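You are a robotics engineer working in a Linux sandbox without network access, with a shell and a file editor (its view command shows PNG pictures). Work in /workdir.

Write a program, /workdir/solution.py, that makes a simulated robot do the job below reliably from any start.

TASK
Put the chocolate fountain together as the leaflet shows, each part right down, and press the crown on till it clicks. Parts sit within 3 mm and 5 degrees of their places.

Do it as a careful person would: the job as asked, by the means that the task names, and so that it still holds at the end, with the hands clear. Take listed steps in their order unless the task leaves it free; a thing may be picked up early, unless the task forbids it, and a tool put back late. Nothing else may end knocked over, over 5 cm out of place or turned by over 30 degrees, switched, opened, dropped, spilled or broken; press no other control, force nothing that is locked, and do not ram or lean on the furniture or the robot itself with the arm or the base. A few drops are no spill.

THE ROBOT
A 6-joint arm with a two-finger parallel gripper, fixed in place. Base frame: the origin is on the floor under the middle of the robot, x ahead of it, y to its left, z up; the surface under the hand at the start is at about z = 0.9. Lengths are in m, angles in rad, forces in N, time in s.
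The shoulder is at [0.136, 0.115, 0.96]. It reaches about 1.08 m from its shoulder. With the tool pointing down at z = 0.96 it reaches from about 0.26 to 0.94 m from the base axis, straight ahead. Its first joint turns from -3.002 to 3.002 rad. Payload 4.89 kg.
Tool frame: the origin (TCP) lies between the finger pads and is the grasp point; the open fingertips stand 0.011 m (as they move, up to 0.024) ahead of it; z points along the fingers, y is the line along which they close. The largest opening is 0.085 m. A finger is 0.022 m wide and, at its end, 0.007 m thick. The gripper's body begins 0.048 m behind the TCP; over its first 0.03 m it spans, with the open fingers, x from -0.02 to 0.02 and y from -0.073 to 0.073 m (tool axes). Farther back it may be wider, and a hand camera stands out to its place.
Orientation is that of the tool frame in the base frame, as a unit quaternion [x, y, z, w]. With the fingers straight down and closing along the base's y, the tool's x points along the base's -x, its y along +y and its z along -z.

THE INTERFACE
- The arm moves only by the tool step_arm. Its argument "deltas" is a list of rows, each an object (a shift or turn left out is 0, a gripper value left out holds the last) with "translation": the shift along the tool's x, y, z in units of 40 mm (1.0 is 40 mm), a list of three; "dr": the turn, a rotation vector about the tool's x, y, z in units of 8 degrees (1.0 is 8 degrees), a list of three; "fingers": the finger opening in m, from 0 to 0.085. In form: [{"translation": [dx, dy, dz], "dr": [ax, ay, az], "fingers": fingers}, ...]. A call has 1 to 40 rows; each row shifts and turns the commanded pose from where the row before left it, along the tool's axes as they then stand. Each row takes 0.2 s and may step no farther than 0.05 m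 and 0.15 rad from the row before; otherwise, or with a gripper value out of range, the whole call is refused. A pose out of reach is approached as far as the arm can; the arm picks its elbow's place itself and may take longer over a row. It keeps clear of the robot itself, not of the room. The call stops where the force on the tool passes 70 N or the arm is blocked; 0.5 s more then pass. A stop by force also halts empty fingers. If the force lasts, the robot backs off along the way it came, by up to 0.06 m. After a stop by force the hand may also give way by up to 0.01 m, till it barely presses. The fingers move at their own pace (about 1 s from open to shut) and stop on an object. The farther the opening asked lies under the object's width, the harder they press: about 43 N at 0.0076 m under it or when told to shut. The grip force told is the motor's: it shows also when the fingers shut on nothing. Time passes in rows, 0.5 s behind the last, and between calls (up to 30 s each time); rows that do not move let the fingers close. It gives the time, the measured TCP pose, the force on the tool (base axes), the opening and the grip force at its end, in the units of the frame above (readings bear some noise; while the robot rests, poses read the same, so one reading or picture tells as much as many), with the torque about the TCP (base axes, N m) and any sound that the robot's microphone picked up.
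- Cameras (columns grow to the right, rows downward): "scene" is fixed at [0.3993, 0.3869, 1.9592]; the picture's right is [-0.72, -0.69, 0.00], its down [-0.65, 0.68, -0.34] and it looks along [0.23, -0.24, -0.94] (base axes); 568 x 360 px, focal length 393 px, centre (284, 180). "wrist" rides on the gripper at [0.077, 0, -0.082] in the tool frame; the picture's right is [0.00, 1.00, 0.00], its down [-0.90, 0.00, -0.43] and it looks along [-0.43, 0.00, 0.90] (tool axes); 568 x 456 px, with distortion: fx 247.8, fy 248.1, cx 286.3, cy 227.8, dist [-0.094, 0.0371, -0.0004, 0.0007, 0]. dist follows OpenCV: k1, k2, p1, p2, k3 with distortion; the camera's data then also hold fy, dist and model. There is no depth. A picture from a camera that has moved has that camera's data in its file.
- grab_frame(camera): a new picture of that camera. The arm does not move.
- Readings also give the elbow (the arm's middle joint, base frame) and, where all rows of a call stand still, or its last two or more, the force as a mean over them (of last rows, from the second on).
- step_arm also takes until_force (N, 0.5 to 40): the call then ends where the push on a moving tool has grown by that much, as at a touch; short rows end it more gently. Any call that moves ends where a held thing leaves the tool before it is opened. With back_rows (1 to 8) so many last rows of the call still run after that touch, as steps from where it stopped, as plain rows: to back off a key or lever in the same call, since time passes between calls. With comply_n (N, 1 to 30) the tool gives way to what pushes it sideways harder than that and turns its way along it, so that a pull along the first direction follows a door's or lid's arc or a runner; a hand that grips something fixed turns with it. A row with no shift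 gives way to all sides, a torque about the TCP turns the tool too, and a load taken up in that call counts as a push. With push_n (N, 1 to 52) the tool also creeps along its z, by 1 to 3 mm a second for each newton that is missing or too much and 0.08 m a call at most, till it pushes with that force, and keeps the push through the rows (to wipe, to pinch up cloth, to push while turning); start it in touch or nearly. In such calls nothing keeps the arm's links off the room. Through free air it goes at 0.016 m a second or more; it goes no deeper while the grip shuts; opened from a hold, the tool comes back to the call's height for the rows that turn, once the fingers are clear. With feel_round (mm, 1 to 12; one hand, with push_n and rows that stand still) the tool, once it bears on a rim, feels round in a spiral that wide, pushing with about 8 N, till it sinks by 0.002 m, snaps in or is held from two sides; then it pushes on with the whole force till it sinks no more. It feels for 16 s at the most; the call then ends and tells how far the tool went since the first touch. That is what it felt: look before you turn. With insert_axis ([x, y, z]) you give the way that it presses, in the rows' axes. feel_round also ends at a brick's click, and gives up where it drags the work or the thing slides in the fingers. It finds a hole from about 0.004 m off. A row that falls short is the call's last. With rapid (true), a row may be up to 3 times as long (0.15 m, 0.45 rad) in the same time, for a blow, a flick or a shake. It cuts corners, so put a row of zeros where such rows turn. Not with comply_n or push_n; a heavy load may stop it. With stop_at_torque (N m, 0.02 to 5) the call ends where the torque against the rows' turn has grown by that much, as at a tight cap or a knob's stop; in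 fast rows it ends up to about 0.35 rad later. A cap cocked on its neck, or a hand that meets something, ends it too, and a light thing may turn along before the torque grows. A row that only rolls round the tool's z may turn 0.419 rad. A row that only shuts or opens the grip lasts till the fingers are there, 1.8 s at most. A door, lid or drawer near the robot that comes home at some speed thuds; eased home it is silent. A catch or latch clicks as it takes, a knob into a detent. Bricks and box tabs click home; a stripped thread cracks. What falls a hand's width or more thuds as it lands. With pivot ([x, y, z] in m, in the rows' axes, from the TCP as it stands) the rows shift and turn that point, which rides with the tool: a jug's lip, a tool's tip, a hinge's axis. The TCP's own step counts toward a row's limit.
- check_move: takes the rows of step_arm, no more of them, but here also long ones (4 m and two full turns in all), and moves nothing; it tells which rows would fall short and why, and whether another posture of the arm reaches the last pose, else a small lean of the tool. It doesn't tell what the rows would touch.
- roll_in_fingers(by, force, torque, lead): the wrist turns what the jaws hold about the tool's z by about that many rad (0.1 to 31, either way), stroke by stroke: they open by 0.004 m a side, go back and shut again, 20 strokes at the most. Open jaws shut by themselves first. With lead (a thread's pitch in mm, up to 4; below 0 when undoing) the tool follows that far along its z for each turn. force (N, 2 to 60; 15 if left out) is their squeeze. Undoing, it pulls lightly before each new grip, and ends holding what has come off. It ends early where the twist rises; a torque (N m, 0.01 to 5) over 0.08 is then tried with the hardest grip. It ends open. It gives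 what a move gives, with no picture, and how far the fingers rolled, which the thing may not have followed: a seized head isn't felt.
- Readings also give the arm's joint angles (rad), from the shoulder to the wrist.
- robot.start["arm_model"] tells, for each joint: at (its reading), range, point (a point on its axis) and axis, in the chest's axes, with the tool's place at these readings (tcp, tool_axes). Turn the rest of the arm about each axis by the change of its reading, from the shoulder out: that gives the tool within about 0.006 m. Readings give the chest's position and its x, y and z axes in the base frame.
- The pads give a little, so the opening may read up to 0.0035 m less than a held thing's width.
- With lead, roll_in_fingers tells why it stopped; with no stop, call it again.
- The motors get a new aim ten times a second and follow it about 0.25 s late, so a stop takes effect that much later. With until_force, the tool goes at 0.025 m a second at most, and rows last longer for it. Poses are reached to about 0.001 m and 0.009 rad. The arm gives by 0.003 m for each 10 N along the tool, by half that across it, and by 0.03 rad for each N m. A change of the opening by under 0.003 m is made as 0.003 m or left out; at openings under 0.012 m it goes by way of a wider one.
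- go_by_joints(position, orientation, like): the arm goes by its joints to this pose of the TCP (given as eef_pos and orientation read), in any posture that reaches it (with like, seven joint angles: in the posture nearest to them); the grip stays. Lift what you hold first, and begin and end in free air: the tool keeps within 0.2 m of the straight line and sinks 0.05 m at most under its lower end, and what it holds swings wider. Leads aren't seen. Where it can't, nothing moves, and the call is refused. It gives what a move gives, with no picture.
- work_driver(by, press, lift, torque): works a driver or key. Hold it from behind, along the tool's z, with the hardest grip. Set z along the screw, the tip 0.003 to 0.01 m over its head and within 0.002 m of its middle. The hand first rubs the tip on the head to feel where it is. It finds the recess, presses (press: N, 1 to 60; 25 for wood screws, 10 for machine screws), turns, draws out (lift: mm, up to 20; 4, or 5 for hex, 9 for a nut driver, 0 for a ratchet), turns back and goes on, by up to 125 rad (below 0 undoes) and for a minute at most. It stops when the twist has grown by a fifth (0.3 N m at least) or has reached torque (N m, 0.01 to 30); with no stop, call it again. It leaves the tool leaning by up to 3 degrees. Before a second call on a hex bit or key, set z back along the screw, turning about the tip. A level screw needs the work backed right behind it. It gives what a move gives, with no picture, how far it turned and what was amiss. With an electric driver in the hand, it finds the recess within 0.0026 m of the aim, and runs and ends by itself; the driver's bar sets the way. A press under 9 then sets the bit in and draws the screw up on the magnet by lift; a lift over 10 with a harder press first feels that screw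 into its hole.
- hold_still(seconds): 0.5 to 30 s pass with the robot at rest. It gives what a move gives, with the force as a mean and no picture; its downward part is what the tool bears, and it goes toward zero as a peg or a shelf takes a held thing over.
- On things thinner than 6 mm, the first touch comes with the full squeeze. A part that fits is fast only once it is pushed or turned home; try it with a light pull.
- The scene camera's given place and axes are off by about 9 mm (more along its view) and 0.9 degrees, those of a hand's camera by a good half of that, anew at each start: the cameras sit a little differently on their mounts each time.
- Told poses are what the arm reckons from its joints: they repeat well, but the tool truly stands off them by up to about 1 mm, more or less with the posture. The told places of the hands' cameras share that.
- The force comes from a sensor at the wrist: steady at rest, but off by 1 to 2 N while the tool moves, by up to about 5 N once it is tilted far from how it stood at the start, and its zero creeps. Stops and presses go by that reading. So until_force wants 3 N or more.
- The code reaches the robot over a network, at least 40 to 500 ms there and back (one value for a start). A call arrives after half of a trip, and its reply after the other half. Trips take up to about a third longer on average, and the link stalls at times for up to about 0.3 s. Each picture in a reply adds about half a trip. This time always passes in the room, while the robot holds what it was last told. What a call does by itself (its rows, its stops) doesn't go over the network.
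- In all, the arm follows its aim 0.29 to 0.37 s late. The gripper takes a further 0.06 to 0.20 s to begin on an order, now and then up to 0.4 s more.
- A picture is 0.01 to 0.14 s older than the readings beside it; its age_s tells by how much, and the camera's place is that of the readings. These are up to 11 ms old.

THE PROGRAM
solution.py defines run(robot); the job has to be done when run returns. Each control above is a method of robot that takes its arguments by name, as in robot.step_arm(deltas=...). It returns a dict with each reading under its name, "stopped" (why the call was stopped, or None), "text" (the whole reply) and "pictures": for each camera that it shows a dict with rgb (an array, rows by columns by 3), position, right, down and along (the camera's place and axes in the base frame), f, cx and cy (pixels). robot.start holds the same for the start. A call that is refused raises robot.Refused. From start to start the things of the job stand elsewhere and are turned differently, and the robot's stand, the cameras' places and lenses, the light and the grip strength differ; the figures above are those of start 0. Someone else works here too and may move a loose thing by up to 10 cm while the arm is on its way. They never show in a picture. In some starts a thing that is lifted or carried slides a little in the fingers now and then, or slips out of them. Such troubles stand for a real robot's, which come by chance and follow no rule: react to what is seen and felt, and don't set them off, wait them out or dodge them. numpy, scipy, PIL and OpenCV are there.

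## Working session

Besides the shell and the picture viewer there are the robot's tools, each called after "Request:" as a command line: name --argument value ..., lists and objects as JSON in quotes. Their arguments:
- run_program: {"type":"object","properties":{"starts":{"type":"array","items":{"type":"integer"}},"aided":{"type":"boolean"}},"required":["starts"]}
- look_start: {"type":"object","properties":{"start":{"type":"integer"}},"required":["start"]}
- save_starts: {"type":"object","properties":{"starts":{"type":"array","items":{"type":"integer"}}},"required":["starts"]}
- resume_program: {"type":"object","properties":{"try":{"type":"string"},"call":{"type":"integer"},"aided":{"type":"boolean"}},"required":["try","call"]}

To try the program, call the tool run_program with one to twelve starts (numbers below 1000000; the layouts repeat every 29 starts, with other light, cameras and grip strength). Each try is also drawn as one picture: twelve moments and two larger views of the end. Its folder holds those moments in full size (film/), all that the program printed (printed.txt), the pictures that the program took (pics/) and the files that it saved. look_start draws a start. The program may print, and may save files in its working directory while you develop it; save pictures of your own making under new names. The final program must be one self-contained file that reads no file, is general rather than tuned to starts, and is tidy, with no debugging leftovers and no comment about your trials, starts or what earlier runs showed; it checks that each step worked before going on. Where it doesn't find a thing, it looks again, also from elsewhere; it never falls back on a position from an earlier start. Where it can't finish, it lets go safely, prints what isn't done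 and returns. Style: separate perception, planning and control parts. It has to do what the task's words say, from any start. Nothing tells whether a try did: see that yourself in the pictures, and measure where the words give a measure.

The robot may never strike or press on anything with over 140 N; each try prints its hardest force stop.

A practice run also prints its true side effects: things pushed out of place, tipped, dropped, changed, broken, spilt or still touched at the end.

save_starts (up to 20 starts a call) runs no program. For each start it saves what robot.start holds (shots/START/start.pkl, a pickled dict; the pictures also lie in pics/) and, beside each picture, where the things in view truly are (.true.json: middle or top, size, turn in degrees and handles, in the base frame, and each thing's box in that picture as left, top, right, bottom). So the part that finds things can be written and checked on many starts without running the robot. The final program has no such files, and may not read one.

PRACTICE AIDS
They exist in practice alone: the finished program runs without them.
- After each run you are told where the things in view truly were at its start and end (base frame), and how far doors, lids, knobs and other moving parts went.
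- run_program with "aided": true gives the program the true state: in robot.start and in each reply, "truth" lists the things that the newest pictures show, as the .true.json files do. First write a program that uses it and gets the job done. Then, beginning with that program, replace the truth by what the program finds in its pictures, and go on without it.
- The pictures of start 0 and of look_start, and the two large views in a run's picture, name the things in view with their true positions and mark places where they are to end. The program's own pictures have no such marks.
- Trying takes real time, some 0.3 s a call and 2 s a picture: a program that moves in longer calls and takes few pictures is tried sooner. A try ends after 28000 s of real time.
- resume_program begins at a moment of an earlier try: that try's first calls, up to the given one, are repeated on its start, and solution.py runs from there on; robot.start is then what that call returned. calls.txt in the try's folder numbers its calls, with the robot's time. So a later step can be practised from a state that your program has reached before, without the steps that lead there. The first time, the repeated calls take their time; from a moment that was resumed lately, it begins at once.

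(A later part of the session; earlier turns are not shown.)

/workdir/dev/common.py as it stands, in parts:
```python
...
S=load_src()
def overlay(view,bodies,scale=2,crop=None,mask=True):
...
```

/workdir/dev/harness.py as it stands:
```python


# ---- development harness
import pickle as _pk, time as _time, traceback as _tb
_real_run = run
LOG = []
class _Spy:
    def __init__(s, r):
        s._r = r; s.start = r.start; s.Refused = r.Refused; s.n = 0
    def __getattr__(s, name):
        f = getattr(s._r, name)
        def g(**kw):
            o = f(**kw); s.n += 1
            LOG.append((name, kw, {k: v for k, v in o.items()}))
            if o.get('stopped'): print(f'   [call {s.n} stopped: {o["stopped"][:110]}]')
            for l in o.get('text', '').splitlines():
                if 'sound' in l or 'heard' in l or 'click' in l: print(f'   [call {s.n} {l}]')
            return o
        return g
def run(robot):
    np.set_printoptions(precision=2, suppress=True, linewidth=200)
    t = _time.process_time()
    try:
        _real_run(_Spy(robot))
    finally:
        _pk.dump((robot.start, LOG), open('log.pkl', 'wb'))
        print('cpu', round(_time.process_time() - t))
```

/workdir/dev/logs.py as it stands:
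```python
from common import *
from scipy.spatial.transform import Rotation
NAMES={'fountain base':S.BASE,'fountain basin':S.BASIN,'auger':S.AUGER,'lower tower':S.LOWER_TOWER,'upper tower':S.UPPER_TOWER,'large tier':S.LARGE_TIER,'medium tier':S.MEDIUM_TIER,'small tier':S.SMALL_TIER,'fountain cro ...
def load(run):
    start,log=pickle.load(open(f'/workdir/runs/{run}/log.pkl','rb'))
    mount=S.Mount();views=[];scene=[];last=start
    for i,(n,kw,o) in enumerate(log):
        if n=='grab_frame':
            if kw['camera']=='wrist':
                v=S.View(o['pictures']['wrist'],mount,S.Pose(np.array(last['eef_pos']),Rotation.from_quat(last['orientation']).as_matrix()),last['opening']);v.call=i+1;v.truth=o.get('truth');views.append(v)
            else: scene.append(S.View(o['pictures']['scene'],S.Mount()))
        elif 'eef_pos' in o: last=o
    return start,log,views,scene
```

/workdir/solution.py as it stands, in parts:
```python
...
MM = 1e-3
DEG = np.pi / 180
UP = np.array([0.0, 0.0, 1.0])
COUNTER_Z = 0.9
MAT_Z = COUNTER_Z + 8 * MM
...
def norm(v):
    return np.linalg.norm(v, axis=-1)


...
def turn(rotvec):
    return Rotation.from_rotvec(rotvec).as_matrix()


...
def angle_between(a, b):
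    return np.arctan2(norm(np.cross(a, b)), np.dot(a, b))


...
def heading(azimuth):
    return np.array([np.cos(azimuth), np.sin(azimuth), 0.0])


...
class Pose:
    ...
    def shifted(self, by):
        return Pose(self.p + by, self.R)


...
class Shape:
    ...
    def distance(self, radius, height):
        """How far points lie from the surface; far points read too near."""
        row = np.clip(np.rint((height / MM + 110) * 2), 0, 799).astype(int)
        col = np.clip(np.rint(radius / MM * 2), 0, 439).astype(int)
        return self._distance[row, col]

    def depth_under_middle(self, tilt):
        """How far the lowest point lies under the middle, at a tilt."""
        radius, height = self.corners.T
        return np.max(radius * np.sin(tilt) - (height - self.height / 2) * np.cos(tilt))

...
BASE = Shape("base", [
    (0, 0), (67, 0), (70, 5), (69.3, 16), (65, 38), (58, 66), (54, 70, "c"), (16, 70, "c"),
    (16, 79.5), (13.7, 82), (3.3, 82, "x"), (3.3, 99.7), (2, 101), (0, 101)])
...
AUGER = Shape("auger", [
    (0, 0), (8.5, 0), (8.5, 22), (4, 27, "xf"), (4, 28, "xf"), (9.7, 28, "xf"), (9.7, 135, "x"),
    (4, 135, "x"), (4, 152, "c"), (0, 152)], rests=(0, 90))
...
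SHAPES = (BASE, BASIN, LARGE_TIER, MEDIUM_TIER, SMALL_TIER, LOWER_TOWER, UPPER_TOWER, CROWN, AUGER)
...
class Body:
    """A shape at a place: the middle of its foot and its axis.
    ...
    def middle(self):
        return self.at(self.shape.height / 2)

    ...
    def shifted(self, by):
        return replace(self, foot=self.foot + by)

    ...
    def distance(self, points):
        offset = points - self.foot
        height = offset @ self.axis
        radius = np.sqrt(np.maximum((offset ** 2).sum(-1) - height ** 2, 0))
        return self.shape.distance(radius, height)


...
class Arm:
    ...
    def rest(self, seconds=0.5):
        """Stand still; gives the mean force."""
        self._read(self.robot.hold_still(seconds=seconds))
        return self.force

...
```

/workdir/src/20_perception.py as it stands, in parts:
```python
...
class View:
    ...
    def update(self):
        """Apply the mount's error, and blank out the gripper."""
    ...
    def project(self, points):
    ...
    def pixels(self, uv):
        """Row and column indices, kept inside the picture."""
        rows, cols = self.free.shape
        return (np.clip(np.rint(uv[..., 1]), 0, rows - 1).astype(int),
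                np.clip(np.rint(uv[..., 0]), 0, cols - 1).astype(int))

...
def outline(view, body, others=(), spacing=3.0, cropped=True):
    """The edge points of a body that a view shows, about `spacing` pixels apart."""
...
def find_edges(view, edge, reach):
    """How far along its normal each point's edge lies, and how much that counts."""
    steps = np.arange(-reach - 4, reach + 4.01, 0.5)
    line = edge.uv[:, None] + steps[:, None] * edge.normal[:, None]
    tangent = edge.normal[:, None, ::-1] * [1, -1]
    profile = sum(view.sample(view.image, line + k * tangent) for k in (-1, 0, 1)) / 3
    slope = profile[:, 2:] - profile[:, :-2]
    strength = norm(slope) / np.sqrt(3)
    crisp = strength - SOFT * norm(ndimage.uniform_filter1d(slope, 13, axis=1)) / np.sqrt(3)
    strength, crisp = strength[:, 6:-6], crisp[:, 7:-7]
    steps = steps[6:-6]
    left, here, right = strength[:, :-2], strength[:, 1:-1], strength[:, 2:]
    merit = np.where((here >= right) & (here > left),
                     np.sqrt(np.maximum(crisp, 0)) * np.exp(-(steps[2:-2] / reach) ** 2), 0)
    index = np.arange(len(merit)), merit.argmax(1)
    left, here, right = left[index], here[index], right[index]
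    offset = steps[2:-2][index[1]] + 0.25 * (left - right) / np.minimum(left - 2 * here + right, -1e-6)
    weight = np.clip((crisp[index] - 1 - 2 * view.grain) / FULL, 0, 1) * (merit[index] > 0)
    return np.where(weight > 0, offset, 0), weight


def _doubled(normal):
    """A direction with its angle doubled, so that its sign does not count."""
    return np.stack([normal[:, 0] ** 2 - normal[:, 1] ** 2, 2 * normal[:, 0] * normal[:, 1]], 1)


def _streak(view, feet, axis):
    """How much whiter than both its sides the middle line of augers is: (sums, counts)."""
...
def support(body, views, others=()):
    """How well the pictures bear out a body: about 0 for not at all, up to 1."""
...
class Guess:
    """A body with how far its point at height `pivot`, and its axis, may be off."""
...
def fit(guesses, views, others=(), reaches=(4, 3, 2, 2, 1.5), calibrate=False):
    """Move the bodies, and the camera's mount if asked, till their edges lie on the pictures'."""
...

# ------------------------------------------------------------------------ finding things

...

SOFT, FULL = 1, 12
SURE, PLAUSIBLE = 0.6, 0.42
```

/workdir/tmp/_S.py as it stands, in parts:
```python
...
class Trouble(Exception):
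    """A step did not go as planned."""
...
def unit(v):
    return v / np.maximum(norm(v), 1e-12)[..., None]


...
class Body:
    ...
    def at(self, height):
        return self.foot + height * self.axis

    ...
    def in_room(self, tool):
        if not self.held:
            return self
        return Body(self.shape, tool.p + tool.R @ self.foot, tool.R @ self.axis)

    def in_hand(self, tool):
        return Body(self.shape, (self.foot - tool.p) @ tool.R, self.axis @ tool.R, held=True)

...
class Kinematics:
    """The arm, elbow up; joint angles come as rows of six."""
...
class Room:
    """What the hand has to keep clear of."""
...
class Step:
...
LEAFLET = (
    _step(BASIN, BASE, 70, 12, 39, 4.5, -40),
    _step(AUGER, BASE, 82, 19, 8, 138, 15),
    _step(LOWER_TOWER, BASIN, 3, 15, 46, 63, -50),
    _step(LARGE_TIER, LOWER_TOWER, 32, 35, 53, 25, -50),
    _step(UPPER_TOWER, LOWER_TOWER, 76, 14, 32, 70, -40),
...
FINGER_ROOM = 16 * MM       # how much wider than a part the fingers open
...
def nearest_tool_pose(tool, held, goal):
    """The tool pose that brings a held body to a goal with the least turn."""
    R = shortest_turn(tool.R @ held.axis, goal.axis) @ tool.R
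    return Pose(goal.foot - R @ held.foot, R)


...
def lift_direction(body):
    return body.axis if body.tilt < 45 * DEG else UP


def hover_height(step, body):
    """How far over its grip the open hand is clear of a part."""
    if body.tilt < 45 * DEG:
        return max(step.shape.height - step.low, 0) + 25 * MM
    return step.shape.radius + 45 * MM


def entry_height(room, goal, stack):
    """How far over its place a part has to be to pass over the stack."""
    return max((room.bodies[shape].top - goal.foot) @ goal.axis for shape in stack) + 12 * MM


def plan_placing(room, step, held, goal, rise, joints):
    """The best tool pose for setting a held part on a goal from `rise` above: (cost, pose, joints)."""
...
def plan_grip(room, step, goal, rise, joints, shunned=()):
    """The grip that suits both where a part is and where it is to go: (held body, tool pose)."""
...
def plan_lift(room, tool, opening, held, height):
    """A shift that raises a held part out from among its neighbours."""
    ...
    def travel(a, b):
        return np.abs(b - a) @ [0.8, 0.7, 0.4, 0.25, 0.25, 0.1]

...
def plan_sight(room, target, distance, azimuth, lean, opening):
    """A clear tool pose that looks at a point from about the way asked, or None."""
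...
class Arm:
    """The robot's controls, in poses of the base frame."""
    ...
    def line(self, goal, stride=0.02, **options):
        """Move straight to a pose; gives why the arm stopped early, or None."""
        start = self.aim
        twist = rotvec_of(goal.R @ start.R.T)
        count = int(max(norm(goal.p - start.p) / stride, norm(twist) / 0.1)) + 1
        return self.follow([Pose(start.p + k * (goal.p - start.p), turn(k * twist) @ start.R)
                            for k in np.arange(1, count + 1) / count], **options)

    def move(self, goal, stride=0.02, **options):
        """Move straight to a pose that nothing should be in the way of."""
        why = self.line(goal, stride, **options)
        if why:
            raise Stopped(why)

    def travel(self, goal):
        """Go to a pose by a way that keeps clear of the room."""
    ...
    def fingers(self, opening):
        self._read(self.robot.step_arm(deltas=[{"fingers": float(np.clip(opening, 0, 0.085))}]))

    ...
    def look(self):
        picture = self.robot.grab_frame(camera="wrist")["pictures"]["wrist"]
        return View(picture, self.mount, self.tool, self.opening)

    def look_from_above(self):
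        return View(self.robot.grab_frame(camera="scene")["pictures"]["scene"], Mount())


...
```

```bash
cd /workdir; python3 - <<'E'
p='src/20_perception.py';s=open(p).read()
s=s.replace('''    crisp = strength - SOFT * norm(''','''    crisp = strength - norm(''').replace("/ FULL, 0, 1)","/ 12, 0, 1)").replace("SOFT, FULL = 1, 12\n","")
a=s.index('# ------------------------------------------------------------------------ finding things')
s=s[:a]+'''def calibrate(base, views):
    """Find the camera's mount from views of the base from many sides; gives the base."""
    mount, best = views[0].mount, (-1.0, None, None)
    for offset in sorted(product((0, -7 * MM, 7 * MM), repeat=3), key=np.count_nonzero):
        mount.error = np.r_[offset, 0, 0, 0]
        for view in views:
            view.update()
        start = Guess(base.shifted(views[0].told.R @ offset), 10 * MM, pivot=BASE.height / 2)
        found, = fit([start], views, reaches=(10, 8, 6, 6, 4, 4, 3, 2, 2, 1.5), calibrate=True)
        best = max(best, (support(found, views), found, mount.error), key=lambda item: item[0])
        if best[0] > 0.8:
            break
    mount.error = best[2]
    for view in views:
        view.update()
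    return best[1]


# ------------------------------------------------------------------------ finding things

SURE, PLAUSIBLE = 0.55, 0.42    # support


@dataclass(frozen=True)
class Mat:
    """The draining mat; its x points away from the robot, across its short side."""
    centre: np.ndarray
    azimuth: float
    half = np.array([0.16, 0.39])

    @property
    def axes(self):
        return turn(self.azimuth * UP)[:2, :2]

    def local(self, points):
        return (points[..., :2] - self.centre) @ self.axes

    def point(self, x, y, z=MAT_Z):
        return np.append(self.centre + self.axes @ [x, y], z)

    def inset(self, points):
        """How far inside the edge points lie."""
        return (self.half - np.abs(self.local(points))).min(-1)


def resting(body, mat, shift=4 * MM):
    """The guess for a loose body: it stands flat if it is upright and well on the mat."""
    if body.tilt < 12 * DEG and mat.inset(body.middle) > 25 * MM and abs(body.foot[2] - MAT_Z) < 5 * MM:
        flat = Body(body.shape, np.append(body.middle[:2], MAT_Z), UP)
        return Guess(flat, np.array([shift, shift, 0.2 * MM]), (1 if body.shape is AUGER else 0.1) * DEG)
    return Guess(body, shift, 5 * DEG, body.shape.height / 2)


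def _plan_grid(z, pitch):
    """Points all over the counter within the arm's reach."""
    x, y = np.meshgrid(np.arange(0.25, 1.15, pitch), np.arange(-0.9, 1.0, pitch), indexing="ij")
    return np.dstack([x, y, np.full_like(x, z)])


def _mean_over(views, points, value):
    """For each point, the mean of value(view, pixels) over the views that show it."""
    total, seen = np.zeros(points.shape[:-1]), np.zeros(points.shape[:-1])
    for view in views:
        index = view.pixels(view.project(points))
        free = view.free[index] & ((points - view.eye) @ view.axes[:, 2] > 0)
        total += free * value(view, index)
        seen += free
    return total / np.maximum(seen, 1)


def _blueness(view, index):
    red, green, blue = np.moveaxis(view.image[index] + 1, -1, 0)
    return np.clip(np.log(blue / red), 0, 0.3) / 0.3 * (green > 1.04 * red) * (blue > 0.95 * green) * (blue > 45)


def _redness(view, index):
    red, green, blue = np.moveaxis(view.image[index] + 1, -1, 0)
    return (red > 1.9 * green) & (blue > 0.62 * green) & (red > 60)


def find_mat(views, pitch=4 * MM):
    """Where a rectangle of the mat's size covers the most blue, or None."""
    grid = _plan_grid(MAT_Z, pitch)
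    blue = np.float32(_mean_over(views, grid, _blueness))
    offsets = np.moveaxis(np.mgrid[-110:111, -110:111], 0, -1) * pitch
    best = (0.25, None)
    for azimuth in np.arange(-15, 15.1, 0.5) * DEG:
        inside = np.float32(np.clip(Mat(np.zeros(2), azimuth).inset(offsets) / pitch + 0.5, 0, 1))
        cover = cv2.filter2D(blue, -1, inside / inside.sum(), borderType=cv2.BORDER_CONSTANT)
        if cover.max() > best[0]:
            best = (cover.max(), Mat(grid[cover > cover.max() - 5e-4][:, :2].mean(0), azimuth))
    return best[1]


def red_spots(views, mat):
    """Places round the largest red patch near the mat, where the base may stand."""
    grid = _plan_grid(MAT_Z + 0.06, 4 * MM)
    near = (mat.inset(grid) > -0.2) & (mat.local(grid)[..., 0] < mat.half[0])
    red = ndimage.gaussian_filter(_mean_over(views, grid, _redness) * near, 9)
    peak = grid[np.unravel_index(np.argmax(red), red.shape)]
    return grid[(norm(grid - peak) < 0.07) & (red.max() > 0.25)][:, :2]


def busy_spots(views, mat, known, margin):
    """Places on and round the mat with edges near them that no known body explains."""
    spots = _plan_grid(MAT_Z + 0.015, 4 * MM).reshape(-1, 3)
    (x, y), (deep, wide) = mat.local(spots).T, mat.half
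    spots = spots[(x > -deep - margin - 0.1) & (x < deep + 0.02) & (np.abs(y) < wide + margin)]
    for body in known:
        if body.tilt < 45 * DEG:
            spots = spots[norm(spots[:, :2] - body.middle[:2]) > min(body.shape.radius, BASE.radius)]
        else:
            spots = spots[body.distance(spots) > 8 * MM]
    return spots[_mean_over(views, spots, lambda view, index: view.busy[index]) > 0.45][:, :2]


def _scan(shape, axis, spots, views, mat, keep):
    """The best few places for a shape that rests with its axis one way: (score, body)."""
    floor = np.interp(mat.inset(spots), [-0.01, 0.01], [COUNTER_Z, MAT_Z])
    feet = np.c_[spots, floor + shape.depth_under_middle(angle_between(axis, UP))] - axis * shape.height / 2
    _, tiles = np.unique(np.floor(spots / 0.07) @ [1, 1000], return_inverse=True)
    total, count = np.zeros(len(spots)), np.zeros(len(spots))
    for tile, view in product(range(tiles.max() + 1), views):
        members = np.flatnonzero(tiles == tile)
        if not view.free[view.pixels(view.project(feet[members] + axis * shape.height / 2))].any():
            continue
        if shape is AUGER:
            sums, counts = _streak(view, feet[members], axis)
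        else:
            sample = Body(shape, feet[members].mean(0), axis)
            edge = outline(view, sample, spacing=4 + shape.radius / 0.015, cropped=False)
            index = view.pixels(view.project(edge.points + (feet[members] - sample.foot)[:, None]))
            sums = ((view.broad[index] * _doubled(edge.normal)).sum(-1) * view.free[index]).sum(1)
            counts = view.free[index].sum(1)
        total[members] += sums
        count[members] += counts
    score, best = total / (count + 15), []
    for _ in range(keep):
        i = np.argmax(score)
        best.append((score[i], Body(shape, feet[i], axis)))
        score[norm(spots - spots[i]) < 0.015] = -1
    return best


def detect(shape, tilts, spots, views, mat, known):
    """Search the spots for a shape that rests at one of the tilts; gives (support, body)."""
    best = (0.0, None)
    for tilt in tilts:
        ways = max(1, int(np.sin(tilt) * np.pi * max(shape.height, 2 * shape.radius) / (6 * MM)))
        places = spots
        if ways > 1:
            middles = np.c_[spots, np.full(len(spots), MAT_Z + 0.015)]
            places = spots[_mean_over(views, middles, lambda view, index: view.grey[index]) > 0.45]
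        if not len(places):
            continue
        axes = [np.sin(tilt) * heading(2 * np.pi * k / ways) + np.cos(tilt) * UP for k in range(ways)]
        hits = [hit for axis in axes for hit in _scan(shape, axis, places, views, mat, 4 if ways == 1 else 3)]
        for _, body in sorted(hits, key=lambda hit: -hit[0])[:10]:
            body, = fit([Guess(body, 6 * MM, 8 * DEG, shape.height / 2)], views, known, (4, 3, 3, 2, 2, 1.5))
            if abs(body.middle[2] - shape.depth_under_middle(body.tilt) - MAT_Z + 4 * MM) < 12 * MM:
                best = max(best, (support(body, views, known), body), key=lambda hit: hit[0])
        if best[0] > SURE:
            break
    return best


def find_parts(shapes, views, mat, known, margin):
    """The bodies found for some of the shapes: first those that stand, then the rest."""
    found = {}
    for standing, shape in product((True, False), shapes):
        if shape not in found:
            others = [*known, *found.values()]
            score, body = detect(shape, shape.rests[:1] if standing else shape.rests,
                                 busy_spots(views, mat, others, margin), views, mat, others)
            print('     detect', shape.name, standing, round(score, 2))  # dbg
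            if score > (SURE if standing else PLAUSIBLE):
                found[shape] = body
    return found
'''
open(p,'w').write(s)
E
cat > build.sh <<'E'
#!/bin/bash
cd /workdir
if [ "$1" = final ]; then cat src/*.py | grep -v '# dbg$' > solution.py; else cat src/*.py dev/harness.py $1 > solution.py; fi
python3 -m py_compile solution.py && rm -rf __pycache__
E
cd dev; cat > t4.py <<'E'
from logs import *
import time
S.print=lambda *a:None
def go(run,draw=False):
  start,log,views,scene=load(run)
  T={NAMES[t['name']]:t for t in start['truth'] if t['name'] in NAMES}
  t=time.time()
  mat=S.find_mat(views[:3]);m0=S.find_mat(scene)
  s,base=S.detect(S.BASE,[0],S.red_spots(views[:3],mat),views[:3],mat,[])
  base=S.calibrate(base,views);mat=S.find_mat(views[:3])
  print(run,'mat',mat.centre*1000,round(mat.azimuth/S.DEG,1),'scene',(m0.centre-mat.centre)*1000,round(m0.azimuth/S.DEG,1),'inset',mat.inset(base.middle).round(3),round(s,2),round(S.support(base,views),2))
  known=[base,*S.find_parts(S.SHAPES[1:],views,mat,[base],.08).values()]
  known=S.fit([S.resting(b,mat) for b in known],views,calibrate=True)
  print('  ',len(known),' | '.join(f"{b.shape.name[:3]} {S.norm(b.middle-T[b.shape]['centre'])*1000:.1f} {b.tilt/S.DEG-T[b.shape]['tilt']:.0f} s{S.support(b,views,known):.2f}" for b in known),round(time.time()-t))
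  if draw: tile([overlay(v,known,1) for v in views],'/workdir/tmp/a.png',3)
for r in sys.argv[1:]: go(r,len(sys.argv)==2)
E
export OMP_NUM_THREADS=1 OPENBLAS_NUM_THREADS=1; cd ../runs; L=(007_* 008_*); cd ../dev; python3 t4.py ${L[@]:0:7} > ../tmp/o1 2>&1 & sleep 1; python3 t4.py ${L[@]:7} > ../tmp/o2 2>&1; wait; cat ../tmp/o1 ../tmp/o2
```

```text
007_start21 mat [662. 170.] 0.0 scene [-28.  -6.] -0.5 inset 0.096 0.79 0.84
   9 bas 0.9 0 s0.84 | bas 1.3 0 s0.87 | lar 1.4 0 s0.81 | med 0.7 0 s0.80 | sma 0.9 0 s0.76 | low 1.0 0 s0.76 | aug 1.3 0 s0.79 | upp 2.5 -0 s0.59 | cro 1.1 -2 s0.63 44
007_start8 mat [714. 220.] 0.0 scene [10. -8.] 0.0 inset 0.116 0.86 0.87
   9 bas 0.7 0 s0.87 | bas 0.7 0 s0.86 | lar 1.3 0 s0.88 | med 1.1 0 s0.88 | sma 1.3 3 s0.79 | upp 0.9 0 s0.59 | aug 1.4 0 s0.78 | low 2.4 -4 s0.63 | cro 0.4 -1 s0.64 36
008_start0 mat [758. 152.] 0.0 scene [ 0. 16.] 0.0 inset 0.06 0.86 0.88
   9 bas 0.8 0 s0.87 | bas 1.0 0 s0.83 | lar 0.8 0 s0.82 | med 0.5 0 s0.86 | sma 0.4 0 s0.80 | low 0.7 0 s0.67 | upp 0.7 0 s0.62 | cro 0.9 -2 s0.77 | aug 1.1 0 s0.74 11
008_start11 mat [814. 270.] 0.0 scene [-4. 30.] 0.5 inset 0.14 0.83 0.86
   9 bas 0.4 0 s0.86 | bas 0.8 0 s0.85 | lar 0.4 0 s0.89 | med 0.3 -0 s0.80 | sma 0.6 0 s0.79 | low 0.3 0 s0.78 | upp 0.5 0 s0.70 | cro 0.5 0 s0.79 | aug 0.3 0 s0.72 12
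008_start12 mat [766. 170.] 0.5 scene [-8.  8.] 0.5 inset -0.002 0.8 0.85
   9 bas 0.2 0 s0.85 | bas 0.9 0 s0.84 | lar 0.8 0 s0.84 | med 0.4 0 s0.83 | sma 1.0 0 s0.77 | low 0.1 0 s0.74 | upp 0.9 0 s0.69 | cro 0.7 0 s0.75 | aug 0.6 0 s0.76 11
008_start15 mat [714. 170.] 0.0 scene [24. -4.] 0.5 inset 0.089 0.86 0.88
   9 bas 0.9 0 s0.88 | bas 1.3 0 s0.85 | lar 0.9 0 s0.77 | med 1.6 1 s0.75 | sma 1.3 0 s0.78 | low 0.8 0 s0.71 | upp 1.0 0 s0.65 | cro 0.9 0 s0.74 | aug 1.0 0 s0.82 11
008_start16 mat [808. 118.] -0.5 scene [ -2. -18.] -1.0 inset 0.116 0.77 0.82
   9 bas 1.0 0 s0.82 | bas 0.7 0 s0.83 | lar 1.8 0 s0.76 | med 1.4 0 s0.79 | sma 1.7 0 s0.72 | low 0.6 0 s0.71 | upp 0.8 0 s0.58 | cro 1.1 0 s0.74 | aug 0.9 0 s0.81 12
008_start2 mat [810. 170.] 0.0 scene [  4. -14.] 0.5 inset 0.011 0.84 0.88
   9 bas 1.1 0 s0.88 | bas 2.5 0 s0.86 | lar 1.1 0 s0.83 | med 0.8 0 s0.87 | sma 1.6 0 s0.80 | low 1.6 0 s0.74 | upp 1.8 0 s0.71 | cro 1.5 0 s0.75 | aug 1.2 1 s0.79 13
008_start23 mat [814. 222.] 0.0 scene [-4. -4.] 0.0 inset 0.116 0.85 0.88
   9 bas 0.9 0 s0.88 | bas 1.5 0 s0.84 | lar 1.0 0 s0.87 | med 1.1 2 s0.85 | sma 1.4 3 s0.79 | upp 0.8 0 s0.65 | cro 1.2 3 s0.75 | aug 1.2 0 s0.75 | low 2.7 -1 s0.57 39
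008_start26 mat [714. 170.] 0.0 scene [0. 4.] 0.0 inset 0.035 0.8 0.83
   9 bas 0.4 0 s0.84 | bas 0.9 0 s0.86 | lar 0.6 0 s0.77 | med 0.9 1 s0.78 | sma 0.5 2 s0.71 | low 0.4 0 s0.60 | upp 0.7 0 s0.64 | cro 1.2 0 s0.73 | aug 0.6 1 s0.82 12
008_start5 mat [764. 270.] 0.5 scene [10.  2.] 0.0 inset 0.005 0.83 0.86
   9 bas 0.8 -0 s0.86 | bas 0.7 0 s0.84 | lar 1.0 0 s0.81 | med 3.2 -1 s0.79 | sma 0.9 2 s0.81 | low 0.8 0 s0.59 | upp 0.9 0 s0.65 | cro 0.7 1 s0.76 | aug 0.5 0 s0.81 10
008_start6 mat [814. 170.] 0.0 scene [ 24. -14.] 0.5 inset 0.127 0.84 0.87
   9 bas 0.9 0 s0.87 | bas 1.4 0 s0.85 | lar 1.1 0 s0.84 | med 1.2 0 s0.87 | sma 2.0 5 s0.77 | low 0.4 0 s0.69 | upp 1.2 1 s0.62 | cro 1.1 0 s0.75 | aug 0.7 0 s0.75 11
008_start7 mat [750. 358.] -1.0 scene [-12.  10.] -1.5 inset 0.087 0.83 0.84
   9 bas 0.4 0 s0.84 | bas 0.9 0 s0.81 | lar 0.5 0 s0.82 | med 0.7 0 s0.84 | sma 1.2 0 s0.74 | low 0.6 0 s0.67 | upp 1.0 0 s0.61 | cro 1.1 3 s0.72 | aug 0.7 0 s0.70 12
008_start9 mat [762. 120.] 0.0 scene [-10.  12.] 0.0 inset 0.067 0.83 0.86
   9 bas 0.5 0 s0.86 | bas 0.7 0 s0.82 | lar 0.6 0 s0.84 | med 0.3 0 s0.88 | sma 0.8 0 s0.81 | low 0.7 0 s0.61 | cro 0.8 1 s0.73 | aug 0.7 0 s0.79 | upp 1.2 -0 s0.59 41
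```

```bash
cd /workdir; cat > src/50_task.py <<'E'


# ======================================================================== looking about

class Scout:
    """Moves the camera about and keeps the room's bodies up to date."""

    def __init__(self, arm, room):
        self.arm, self.room = arm, room
        self.stack = [BASE]
        self.stack_views = []

    def others(self, *shapes):
        return [body for shape, body in self.room.bodies.items() if shape not in shapes]

    def look_at(self, target, distance, azimuth, lean):
        """A list with one view of a point, or an empty one if the hand cannot get there."""
        pose = plan_sight(self.room, target, distance, azimuth * DEG, lean * DEG, self.arm.opening)
        if pose is None:
            return []
        self.arm.travel(pose)
        return [self.arm.look()]

    def tour(self, stops):
        """Views of points (x, y) of the mat, each with a distance, azimuth and lean."""
        return [view for x, y, *way in stops for view in self.look_at(self.room.mat.point(x, y), *way)]

    def survey(self):
        """Find the mat, the base, the camera's mount and the parts."""
        room = self.room
        room.mat = find_mat([self.arm.look_from_above()])
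        views = self.tour(TOURS[0][:3])
        room.mat = find_mat(views)
        _, base = detect(BASE, [0], red_spots(views, room.mat), views, room.mat, [])
        views += self.tour(TOURS[0][3:4])
        views += self.look_at(base.middle, 0.24, 150, -45)
        views += self.look_at(base.middle, 0.27, 0, 40)
        views += self.tour(TOURS[0][4:])
        views += self.look_at(base.middle, 0.24, -120, -35)
        room.bodies[BASE] = calibrate(base, views)
        room.mat = find_mat(views[:3])
        room.bodies.update(find_parts(SHAPES[1:], views, room.mat, self.others(), 0.08))
        bodies = fit([resting(body, room.mat) for body in self.others()], views, calibrate=True)
        room.bodies.update((body.shape, body) for body in bodies)
        print('mount', self.arm.mount.error * [1e3, 1e3, 1e3, 57.3, 57.3, 57.3])  # dbg
        self.search()

    def search(self):
        """Look all round for the parts whose places are not known."""
        room = self.room
        for stops, margin in zip(TOURS, (0.08, 0.2, 0.3)):
            missing = [shape for shape in SHAPES if shape not in room.bodies]
            room.unsure = bool(missing)
            if not missing:
                return
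            room.bodies.update(find_parts(missing, self.tour(stops), room.mat, self.others(), margin))
        room.unsure = len(room.bodies) < len(SHAPES)

    def refit(self, shape, views):
        """Update a loose part from close views; forget it if they do not show it there."""
        before = self.room.bodies.pop(shape)
        body, = fit([resting(before, self.room.mat)], views, self.others(), (6, 4, 3, 2, 2, 1.5))
        score = support(body, views, self.others())
        print('  refit', shape.name, round(score, 2), (body.middle - before.middle) * 1e3, round(body.tilt / DEG, 1))  # dbg
        if score > PLAUSIBLE:
            self.room.bodies[shape] = body
        return score > PLAUSIBLE

    def inspect(self, shape):
        """Look closely at a loose part, and find it anew if it has been moved."""
        for _ in range(3):
            self.search()
            if shape not in self.room.bodies:
                break
            body = self.room.bodies[shape]
            azimuth = self.bearing(body.middle)
            views = self.look_at(body.middle, 0.28, azimuth, 10)
            if body.tilt > 3 * DEG:
                views += self.look_at(body.middle, 0.22, azimuth + 70, 10)
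            if self.refit(shape, views):
                return views
        raise Trouble(f"the {shape.name} is not to be found")

    def bearing(self, point):
        """The direction from the shoulder to a point, in degrees."""
        x, y, _ = point - self.room.kinematics.shoulder
        return np.arctan2(y, x) / DEG

    def seat(self, step):
        """Where a part belongs."""
        return Body(step.shape, self.room.bodies[step.onto].at(step.seat), self.room.bodies[BASE].axis)

    def seated_guess(self, shape, shift):
        """A part of the stack may be off sideways, but hardly in height or tilt."""
        tilt = (2 if shape is AUGER else 0.1) * DEG
        return Guess(self.room.bodies[shape], np.array([shift, shift, 0.2 * MM]), tilt)

    def measure_stack(self, shapes):
        """Look at the stack from two sides and update some of its parts."""
        top = self.room.bodies[self.stack[-1]].middle
        azimuth = self.bearing(top)
        views = self.look_at(top, 0.22, azimuth + 50, 25) + self.look_at(top, 0.22, azimuth - 50, 25)
        self.stack_views = views
        bodies = fit([self.seated_guess(shape, 2 * MM) for shape in shapes], views, self.others(*shapes))
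        for body in bodies:  # dbg
            print('  stack', body.shape.name, (body.top - self.room.bodies[body.shape].top) * 1e3, 'off base', (body.top - self.room.bodies[BASE].foot)[:2] * 1e3, round(support(body, views, self.others(body.shape)), 2))  # dbg
        self.room.bodies.update((body.shape, body) for body in bodies)
        return views

    def seating_error(self, step, views):
        """How far a part stands over its seat, and how far it leans."""
        body, seat = self.room.bodies[step.shape], self.seat(step)
        body, = fit([Guess(body, 3 * MM, 3 * DEG)], views, self.others(step.shape), (6, 4, 3, 2, 2, 1.5))
        return (body.foot - seat.foot) @ seat.axis, angle_between(body.axis, seat.axis)


TOURS = (
    [(-0.08, y, 0.46, 0, 10) for y in (-0.25, 0, 0.25)] + [(-0.08, 0.22, 0.36, 80, 22), (-0.08, -0.22, 0.36, -80, 22)],
    [(x, y, 0.42, 60 * np.sign(y), 0) for x, y in ((0, -0.35), (-0.25, -0.3), (-0.25, 0), (-0.25, 0.3), (0, 0.35))],
    [(x, y, 0.34, 0, -10) for x in (0.05, -0.2) for y in np.sign(x) * np.linspace(-0.45, 0.45, 5)],
)


# ======================================================================== the job

class Job:
    def __init__(self, robot):
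        self.room = Room(Kinematics(robot.start))
        self.arm = Arm(robot, self.room)
        self.scout = Scout(self.arm, self.room)

    def held_guess(self, step):
        held = self.arm.held
        return Guess(held, np.array([2, 0.4, 2]) * MM, np.array([3, 0.5, 3]) * DEG, step.low + 5 * MM)

    def pick(self, step):
        arm, room, scout, shape = self.arm, self.room, self.scout, step.shape
        views = scout.inspect(shape)
        goal = scout.seat(step)
        held, grip = plan_grip(room, step, goal, entry_height(room, goal, scout.stack), arm.joints)
        body = room.bodies[shape]
        print('  grip lean', round(np.arctan2(held.axis[0], -held.axis[2]) / DEG), 'z', grip.R[:, 2])  # dbg
        rise = lift_direction(body) * hover_height(step, body)
        arm.fingers(step.width + FINGER_ROOM)
        arm.travel(grip.shifted(rise))
        if not scout.refit(shape, views + [arm.look()]):
            raise Trouble(f"the {shape.name} has been moved")
        grip = nearest_tool_pose(grip, held, room.bodies[shape])
        arm.move(grip.shifted(rise * 0.9))
        arm.move(grip, until_force=5)
        print('  at grip', (arm.tool.p - grip.p) @ grip.R * 1e3, arm.force)  # dbg
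        arm.fingers(step.width - 8 * MM)
        print('  closed', arm.opening * 1e3, arm.force)  # dbg
        held = room.bodies.pop(shape).in_hand(arm.tool)
        axis = unit(held.axis * [1, 0, 1])
        arm.held = Body(shape, held.at(step.low) * [1, 0, 1] - step.low * axis, axis, held=True)
        arm.move(arm.aim.shifted(plan_lift(room, arm.aim, arm.opening, arm.held, 35 * MM)), stride=0.008)
        view = arm.look()
        before = arm.held  # dbg
        arm.held, = fit([self.held_guess(step)], [view], reaches=(8, 6, 4, 3, 2, 2, 1.5))
        print('  held', (arm.held.foot - before.foot) * 1e3, (arm.held.axis - before.axis) / DEG, round(support(arm.held, [view]), 2), arm.force)  # dbg
        DEBUG.append((view, [arm.held]))  # dbg

    def align(self, step, height):
        arm, room, scout = self.arm, self.room, self.scout
        view = arm.look()
        before = arm.held, room.bodies[step.onto]  # dbg
        arm.held, = fit([self.held_guess(step)], [view], scout.others(), (6, 4, 3, 2, 2, 1.5))
        room.bodies[step.onto], = fit([scout.seated_guess(step.onto, 1 * MM)], [view], [arm.held, *scout.others()], (3, 2, 2, 1.5))
        DEBUG.append((view, [arm.held, *[room.bodies[s] for s in scout.stack]]))  # dbg
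        goal = scout.seat(step)
        print('  align held', (arm.held.foot - before[0].foot) * 1e3, (arm.held.axis - before[0].axis) / DEG, round(support(arm.held, [view], scout.others()), 2), 'onto', (room.bodies[step.onto].top - before[1].top) * 1e3, round(support(room.bodies[step.onto], [view], [arm.held, *scout.others()]), 2), 'err', (arm.held.in_room(arm.tool).foot - goal.at(height)) * 1e3)  # dbg
        return goal

    def set_on(self, step):
        arm, room, scout = self.arm, self.room, self.scout
        goal = scout.seat(step)
        rise = entry_height(room, goal, scout.stack)
        cost, pose, _ = plan_placing(room, step, arm.held, goal, rise, arm.joints)
        print('  place cost', round(cost, 2), 'z', pose.R[:, 2])  # dbg
        arm.travel(pose.shifted(rise * goal.axis))
        goal = self.align(step, rise)
        pose = nearest_tool_pose(arm.tool, arm.held, goal)
        near = step.sleeve + 4 * MM
        arm.move(pose.shifted((rise - 3 * MM) * goal.axis))
        arm.move(pose.shifted(near * goal.axis), until_force=5)
        goal = self.align(step, near)
        pose = nearest_tool_pose(arm.tool, arm.held, goal)
        arm.move(pose.shifted((near - 2 * MM) * goal.axis))
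        print('  before', (arm.held.in_room(arm.tool).foot - goal.foot) * 1e3, arm.force)  # dbg
        arm.line(pose.shifted(-5 * MM * goal.axis), until_force=8)
        print('  down', (arm.held.in_room(arm.tool).foot - goal.foot) * 1e3, arm.force)  # dbg
        room.bodies[step.shape] = goal
        arm.fingers(step.width + FINGER_ROOM)
        arm.held = None
        scout.stack.append(step.shape)
        arm.move(arm.aim.shifted((entry_height(room, goal, scout.stack) - step.low + 10 * MM) * goal.axis))
        arm.fingers(0.085)
        views = scout.measure_stack({step.shape, step.onto})
        print('  seating', np.array(scout.seating_error(step, views)) * [1e3, 57.3])  # dbg
        DEBUG.append((views[0], [room.bodies[s] for s in scout.stack]))  # dbg

    def do(self):
        self.scout.survey()
        for step in LEAFLET:
            print(step.shape.name)
            self.pick(step)
            self.set_on(step)


def run(robot):
    Job(robot).do()
E
cat > dev/harness.py <<'E'


# ---- development harness
import pickle as _pk, time as _time, traceback as _tb
_real_run = run
LOG = []
DEBUG = []
def _overlay(view, bodies):
    im = np.uint8(np.clip(view.image, 0, 255))[:, :, ::-1].copy()
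    im = cv2.resize(im, None, fx=2, fy=2, interpolation=cv2.INTER_CUBIC)
    for b in bodies:
        e = outline(view, b, bodies, 4)
        if not len(e.uv): continue
        off, w = find_edges(view, e, 2)
        for p, o, k in zip(e.uv, off, w):
            cv2.circle(im, tuple(np.int32(((p + .5) * 2 - .5) * 16).tolist()), 16, (0, 255, 0) if k > 0 and abs(o) < .7 else (0, 0, 255), -1, cv2.LINE_AA, 4)
    return im[::-1, ::-1]
class _Spy:
    def __init__(s, r):
        s._r = r; s.start = r.start; s.Refused = r.Refused; s.n = 0
    def __getattr__(s, name):
        f = getattr(s._r, name)
        def g(**kw):
            o = f(**kw); s.n += 1
            LOG.append((name, kw, {k: v for k, v in o.items()}))
            if o.get('stopped'): print(f'   [call {s.n} stopped: {o["stopped"][:110]}]')
            for l in o.get('text', '').splitlines():
                if 'sound' in l or 'heard' in l or 'click' in l or 'thud' in l: print(f'   [call {s.n} {l}]')
            return o
        return g
_print = print
_out = []
def print(*a, **k):
    _out.append(' '.join(str(x) for x in a))
    if VERBOSE or not _out[-1].startswith(' '): _print(*a, **k)
VERBOSE = False
def run(robot):
    np.set_printoptions(precision=2, suppress=True, linewidth=200)
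    t = _time.process_time()
    try:
        _real_run(_Spy(robot))
    finally:
        _pk.dump((robot.start, LOG), open('log.pkl', 'wb'))
        open('dbg.txt', 'w').write('\n'.join(_out) + '\n')
        for i, (v, b) in enumerate(DEBUG): cv2.imwrite(f'dbg_{i:02d}.jpg', _overlay(v, b))
        _print('cpu', round(_time.process_time() - t))
E
./build.sh
```

```text
(no output)
```

Request:
run_program --starts '[4]' --aided true

```text
start 4: the program crashed; ended at 260 s after 134 calls; force stops 0; side effects: fountain upper tower is still touched; picture: runs/009_start4/film.png
truly, at the start (base frame, m): fountain base middle [0.713, 0.249, 0.958], turned -90.0 degrees; fountain basin middle [0.731, 0.628, 0.925], turned -64.0 degrees; auger middle [0.829, 0.1, 0.984], turned -90.0 degrees; lower tower middle [0.648, 0.129, 0.953], turned 31.0 degrees; upper tower middle [0.629, 0.469, 0.957], turned 170.0 degrees; large tier middle [0.838, -0.064, 0.925], turned 90.0 degrees; medium tier middle [0.68, -0.067, 0.924], turned 136.0 degrees; small tier middle [0.657, 0.389, 0.922], turned -90.0 degrees; fountain crown middle [0.847, 0.381, 0.919], turned 178.0 degrees
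truly, at the end (base frame, m): fountain base middle [0.713, 0.249, 0.958], turned -90.0 degrees; fountain basin middle [0.714, 0.25, 0.995], turned -103.0 degrees; auger middle [0.713, 0.251, 1.066], turned -74.0 degrees; lower tower middle [0.713, 0.249, 1.026], turned 29.0 degrees; upper tower middle [0.715, 0.253, 1.12], turned 136.0 degrees; large tier middle [0.713, 0.249, 1.032], turned 120.0 degrees; medium tier middle [0.68, -0.067, 0.924], turned 136.0 degrees; small tier middle [0.657, 0.389, 0.922], turned -90.0 degrees; fountain crown middle [0.847, 0.381, 0.919], turned 178.0 degrees; blue draining board middle [0.758, 0.25, 0.912], turned -90.0 degrees; fountain leaflet middle [1.04, 0.35, 1.033], turned -90.0 degrees
truly, parts that move: salad spinner lid turns from 0 (shut) to 100 (open) degrees: -0 at the start, -0 to -0 on the way, -0 at the end; salad spinner crank turns from 0 (shut) to 360 (open) degrees: 0 at the start, 0 to 0 on the way, 0 at the end; spinner basket turns from 0 (shut) to 360 (open) degrees: 0 at the start, 0 to 0 on the way, 0 at the end
mount [-1.86 -2.03 -6.69 -0.56  0.09  0.24]
basin
auger
lower tower
large tier
upper tower
cpu 19
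Traceback (most recent call last):
  File "solution.py", line 1348, in run
    _real_run(_Spy(robot))
    ~~~~~~~~~^^^^^^^^^^^^^
  File "solution.py", line 1307, in run
    Job(robot).do()
    ~~~~~~~~~~~~~^^
  File "solution.py", line 1303, in do
    self.set_on(step)
    ~~~~~~~~~~~^^^^^^
  File "solution.py", line 1281, in set_on
    arm.move(pose.shifted(near * goal.axis), until_force=5)
    ~~~~~~~~^^^^^^^^^^^^^^^^^^^^^^^^^^^^^^^^^^^^^^^^^^^^^^^
  File "solution.py", line 1061, in move
    raise Stopped(why)
<run_path>.Stopped: stopped in row 4: the force on the tool changed by as much as was asked; the commanded pose now lies on the row's line, as far along as the tool got
```

```bash
cd /workdir; cat runs/009_start4/dbg.txt; cat > tmp/dm.py <<'E'
import sys,cv2,numpy as np,glob
run=sys.argv[1];idx=[int(x) for x in sys.argv[2].split(',')];cols=int(sys.argv[3]) if len(sys.argv)>3 else 3
ims=[cv2.imread(f'/workdir/runs/{run}/dbg_{i:02d}.jpg') for i in idx]
ims=[im[20:720,218:918] for im in ims]
if len(sys.argv)>4: ims=[cv2.resize(i,None,fx=float(sys.argv[4]),fy=float(sys.argv[4]),interpolation=cv2.INTER_AREA) for i in ims]
while len(ims)%cols: ims.append(ims[0]*0)
cv2.imwrite('/workdir/tmp/a.png',np.vstack([np.hstack(ims[i:i+cols]) for i in range(0,len(ims),cols)]))
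E
python3 tmp/dm.py 009_start4 2,6,10,14,17,15 3 0.85
```

```text
     detect basin True 0.87
     detect large tier True 0.87
     detect medium tier True 0.88
     detect small tier True 0.82
     detect lower tower True 0.8
     detect upper tower True 0.71
     detect crown True 0.79
     detect auger True 0.81
mount [-1.86 -2.03 -6.69 -0.56  0.09  0.24]
basin
  refit basin 0.86 [ 0.1   0.34 -0.95] 0.4
  grip lean 35 z [ 0.55 -0.14 -0.82]
  refit basin 0.86 [-0.36 -0.46  0.2 ] 1.1
  at grip [-0.07 -0.67 -0.49] [-0.3  0.8  1.4]
  closed 38.3 [-0.19  0.7   1.43]
  held [-0.08 -0.1   0.4 ] [-0.55  0.7  -0.38] 0.89 [ 0.5  0.8 -1.7]
  place cost 0.47 z [ 0.29 -0.49 -0.82]
  align held [-0.71 -0.01  0.68] [ 1.29 -0.15  0.91] 0.28 onto [ 0.08 -0.33 -0.  ] 0.62 err [ 0.01  0.5  -1.01]
  align held [-0.69  0.11 -0.39] [2.71 0.15 2.11] 0.25 onto [ 0.68 -0.39 -0.01] 0.45 err [-1.06  1.46 -0.14]
  before [-0.74  0.37 14.68] [-1.2 -0.6  0.1]
   [call 34 stopped: stopped in row 1: the force on the tool changed by as much as was asked; the commanded pose now lies on the ro]
  down [-0.42  0.25  5.98] [-0.6 -0.5  0.4]
  stack basin [ 0.11  0.93 -0.01] off base [0.14 0.84] 0.84
  stack base [-0.13  0.47  0.04] off base [-0.1   0.39] 0.65
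  seating [0.23 0.72]
auger
  refit auger 0.66 [-0.13  0.01  0.11] 0.2
  grip lean -15 z [ 0.25  0.06 -0.97]
  refit auger 0.78 [ 0.05  0.21 -0.01] 0.3
  at grip [0.26 0.56 0.28] [0.6 0.  0.8]
  closed 7.5 [ 0.56 -0.06  0.37]
  held [ 0.33 -0.31 -0.12] [-0.02  0.12  0.  ] 0.62 [ 0.4  0.3 -1.2]
  place cost 0.07 z [ 0.22  0.13 -0.97]
  align held [ 0.25 -0.03  0.05] [-0.01  0.02  0.  ] 0.3 onto [-0.12 -0.08 -0.  ] 0.15 err [-0.56  0.32 -0.11]
  align held [-0.5   0.34 -0.09] [ 0.21 -0.12 -0.06] 0.34 onto [0.07 0.03 0.  ] 0.17 err [-0.2   0.31  0.45]
  before [-0.21  0.29 21.05] [0.6 0.1 0. ]
   [call 59 stopped: stopped in row 2: the force on the tool changed by as much as was asked; the commanded pose now lies on the ro]
  down [-0.14  0.7   0.16] [1.5 0.  0.3]
  stack base [0.46 0.59 0.01] off base [0.42 0.52] 0.45
  stack auger [-0.56  0.82 -0.13] off base [-0.65  0.67] 0.54
  seating [-0.86  0.28]
lower tower
  refit lower tower 0.73 [0.   0.24 0.05] 0.0
  grip lean 50 z [-0.2   0.74 -0.64]
  refit lower tower 0.81 [ 0.32 -0.42 -0.15] 0.0
  at grip [-0.01 -0.1   0.46] [ 2.4  0.2 -0.7]
  closed 44.4 [ 1.95  0.51 -0.41]
  held [0.02 0.63 0.01] [-0.01  0.17 -0.01] 0.84 [ 1.4  0.4 -1.3]
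  place cost 0.09 z [-0.2   0.74 -0.64]
  align held [ 0.18  0.   -0.14] [-0.08 -0.12 -0.09] 0.83 onto [-0.15  0.37 -0.  ] 0.5 err [ 0.12 -0.94  0.38]
  align held [ 0.07 -0.03 -0.12] [0.2  0.04 0.23] 0.73 onto [ 0.01 -0.5  -0.29] 0.77 err [0.33 0.93 0.82]
  before [ 0.72  0.22 17.72] [ 1.7 -0.1 -1. ]
   [call 85 stopped: stopped in row 2: the force on the tool changed by as much as was asked; the commanded pose now lies on the ro]
  down [ 0.22 -0.56  0.63] [ 1.8  0.9 -0.1]
  stack basin [0.15 0.56 0.01] off base [-0.19  0.27] 0.93
  stack lower tower [-0.05  0.08  0.21] off base [-0.52 -0.22] 0.62
  seating [0.45 0.13]
large tier
  refit large tier 0.73 [-0.07  0.06  0.11] 0.0
  grip lean 45 z [ 0.35  0.61 -0.71]
  refit large tier 0.81 [ 0.03 -0.44 -0.07] 0.0
  at grip [ 0.56 -0.08  0.45] [1.7 1.5 0.5]
  closed 52.8 [1.77 1.2  0.63]
  held [-0.35  0.24  0.25] [-0.1   0.05 -0.1 ] 0.86 [ 1.3  1.4 -1.2]
  place cost 0.11 z [ 0.    0.71 -0.71]
  align held [-0.66  0.39 -2.37] [1.72 0.06 1.8 ] 0.61 onto [ 0.05 -0.4  -0.01] 0.65 err [ 0.3  -2.27  1.17]
  align held [-0.64 -0.08  1.71] [ 0.29 -0.69  0.33] 0.69 onto [ 0.41 -0.68  0.05] 0.65 err [-0.27  1.67 -1.84]
  before [-0.16  0.13 37.09] [ 2.2  0.6 -1.3]
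   [call 111 stopped: stopped in row 2: the force on the tool changed by as much as was asked; the commanded pose now lies on the ro]
  down [-0.04  0.38 26.51] [2.1 1.2 0.1]
  stack large tier [-0.26 -0.11 -0.05] off base [-0.32 -1.45] 0.14
  stack lower tower [-0.36  1.02  0.07] off base [-0.41 -0.28] 0.61
  seating [-3.13  0.61]
upper tower
  refit upper tower 0.82 [ 0.02 -0.33 -0.04] 0.0
  grip lean 35 z [-0.29  0.5  -0.82]
  refit upper tower 0.85 [ 0.26 -0.04 -0.04] 0.1
  at grip [ 0.79  0.29 -0.57] [ 1.7 -0.9 -0.5]
  closed 30.700000000000003 [ 1.45 -1.01 -0.41]
  held [-1.96 -0.71  0.88] [0.41 0.49 0.29] 0.39 [ 1.3 -0.5 -1.8]
  place cost 0.08 z [-0.01  0.58 -0.81]
  align held [-1.34  0.35  1.61] [-0.05 -0.14 -0.04] 0.57 onto [-0.06  0.08 -0.  ] 0.09 err [ 0.7   0.64 -2.48]
   [call 134 stopped: stopped in row 4: the force on the tool changed by as much as was asked; the commanded pose now lies on the ro]
```

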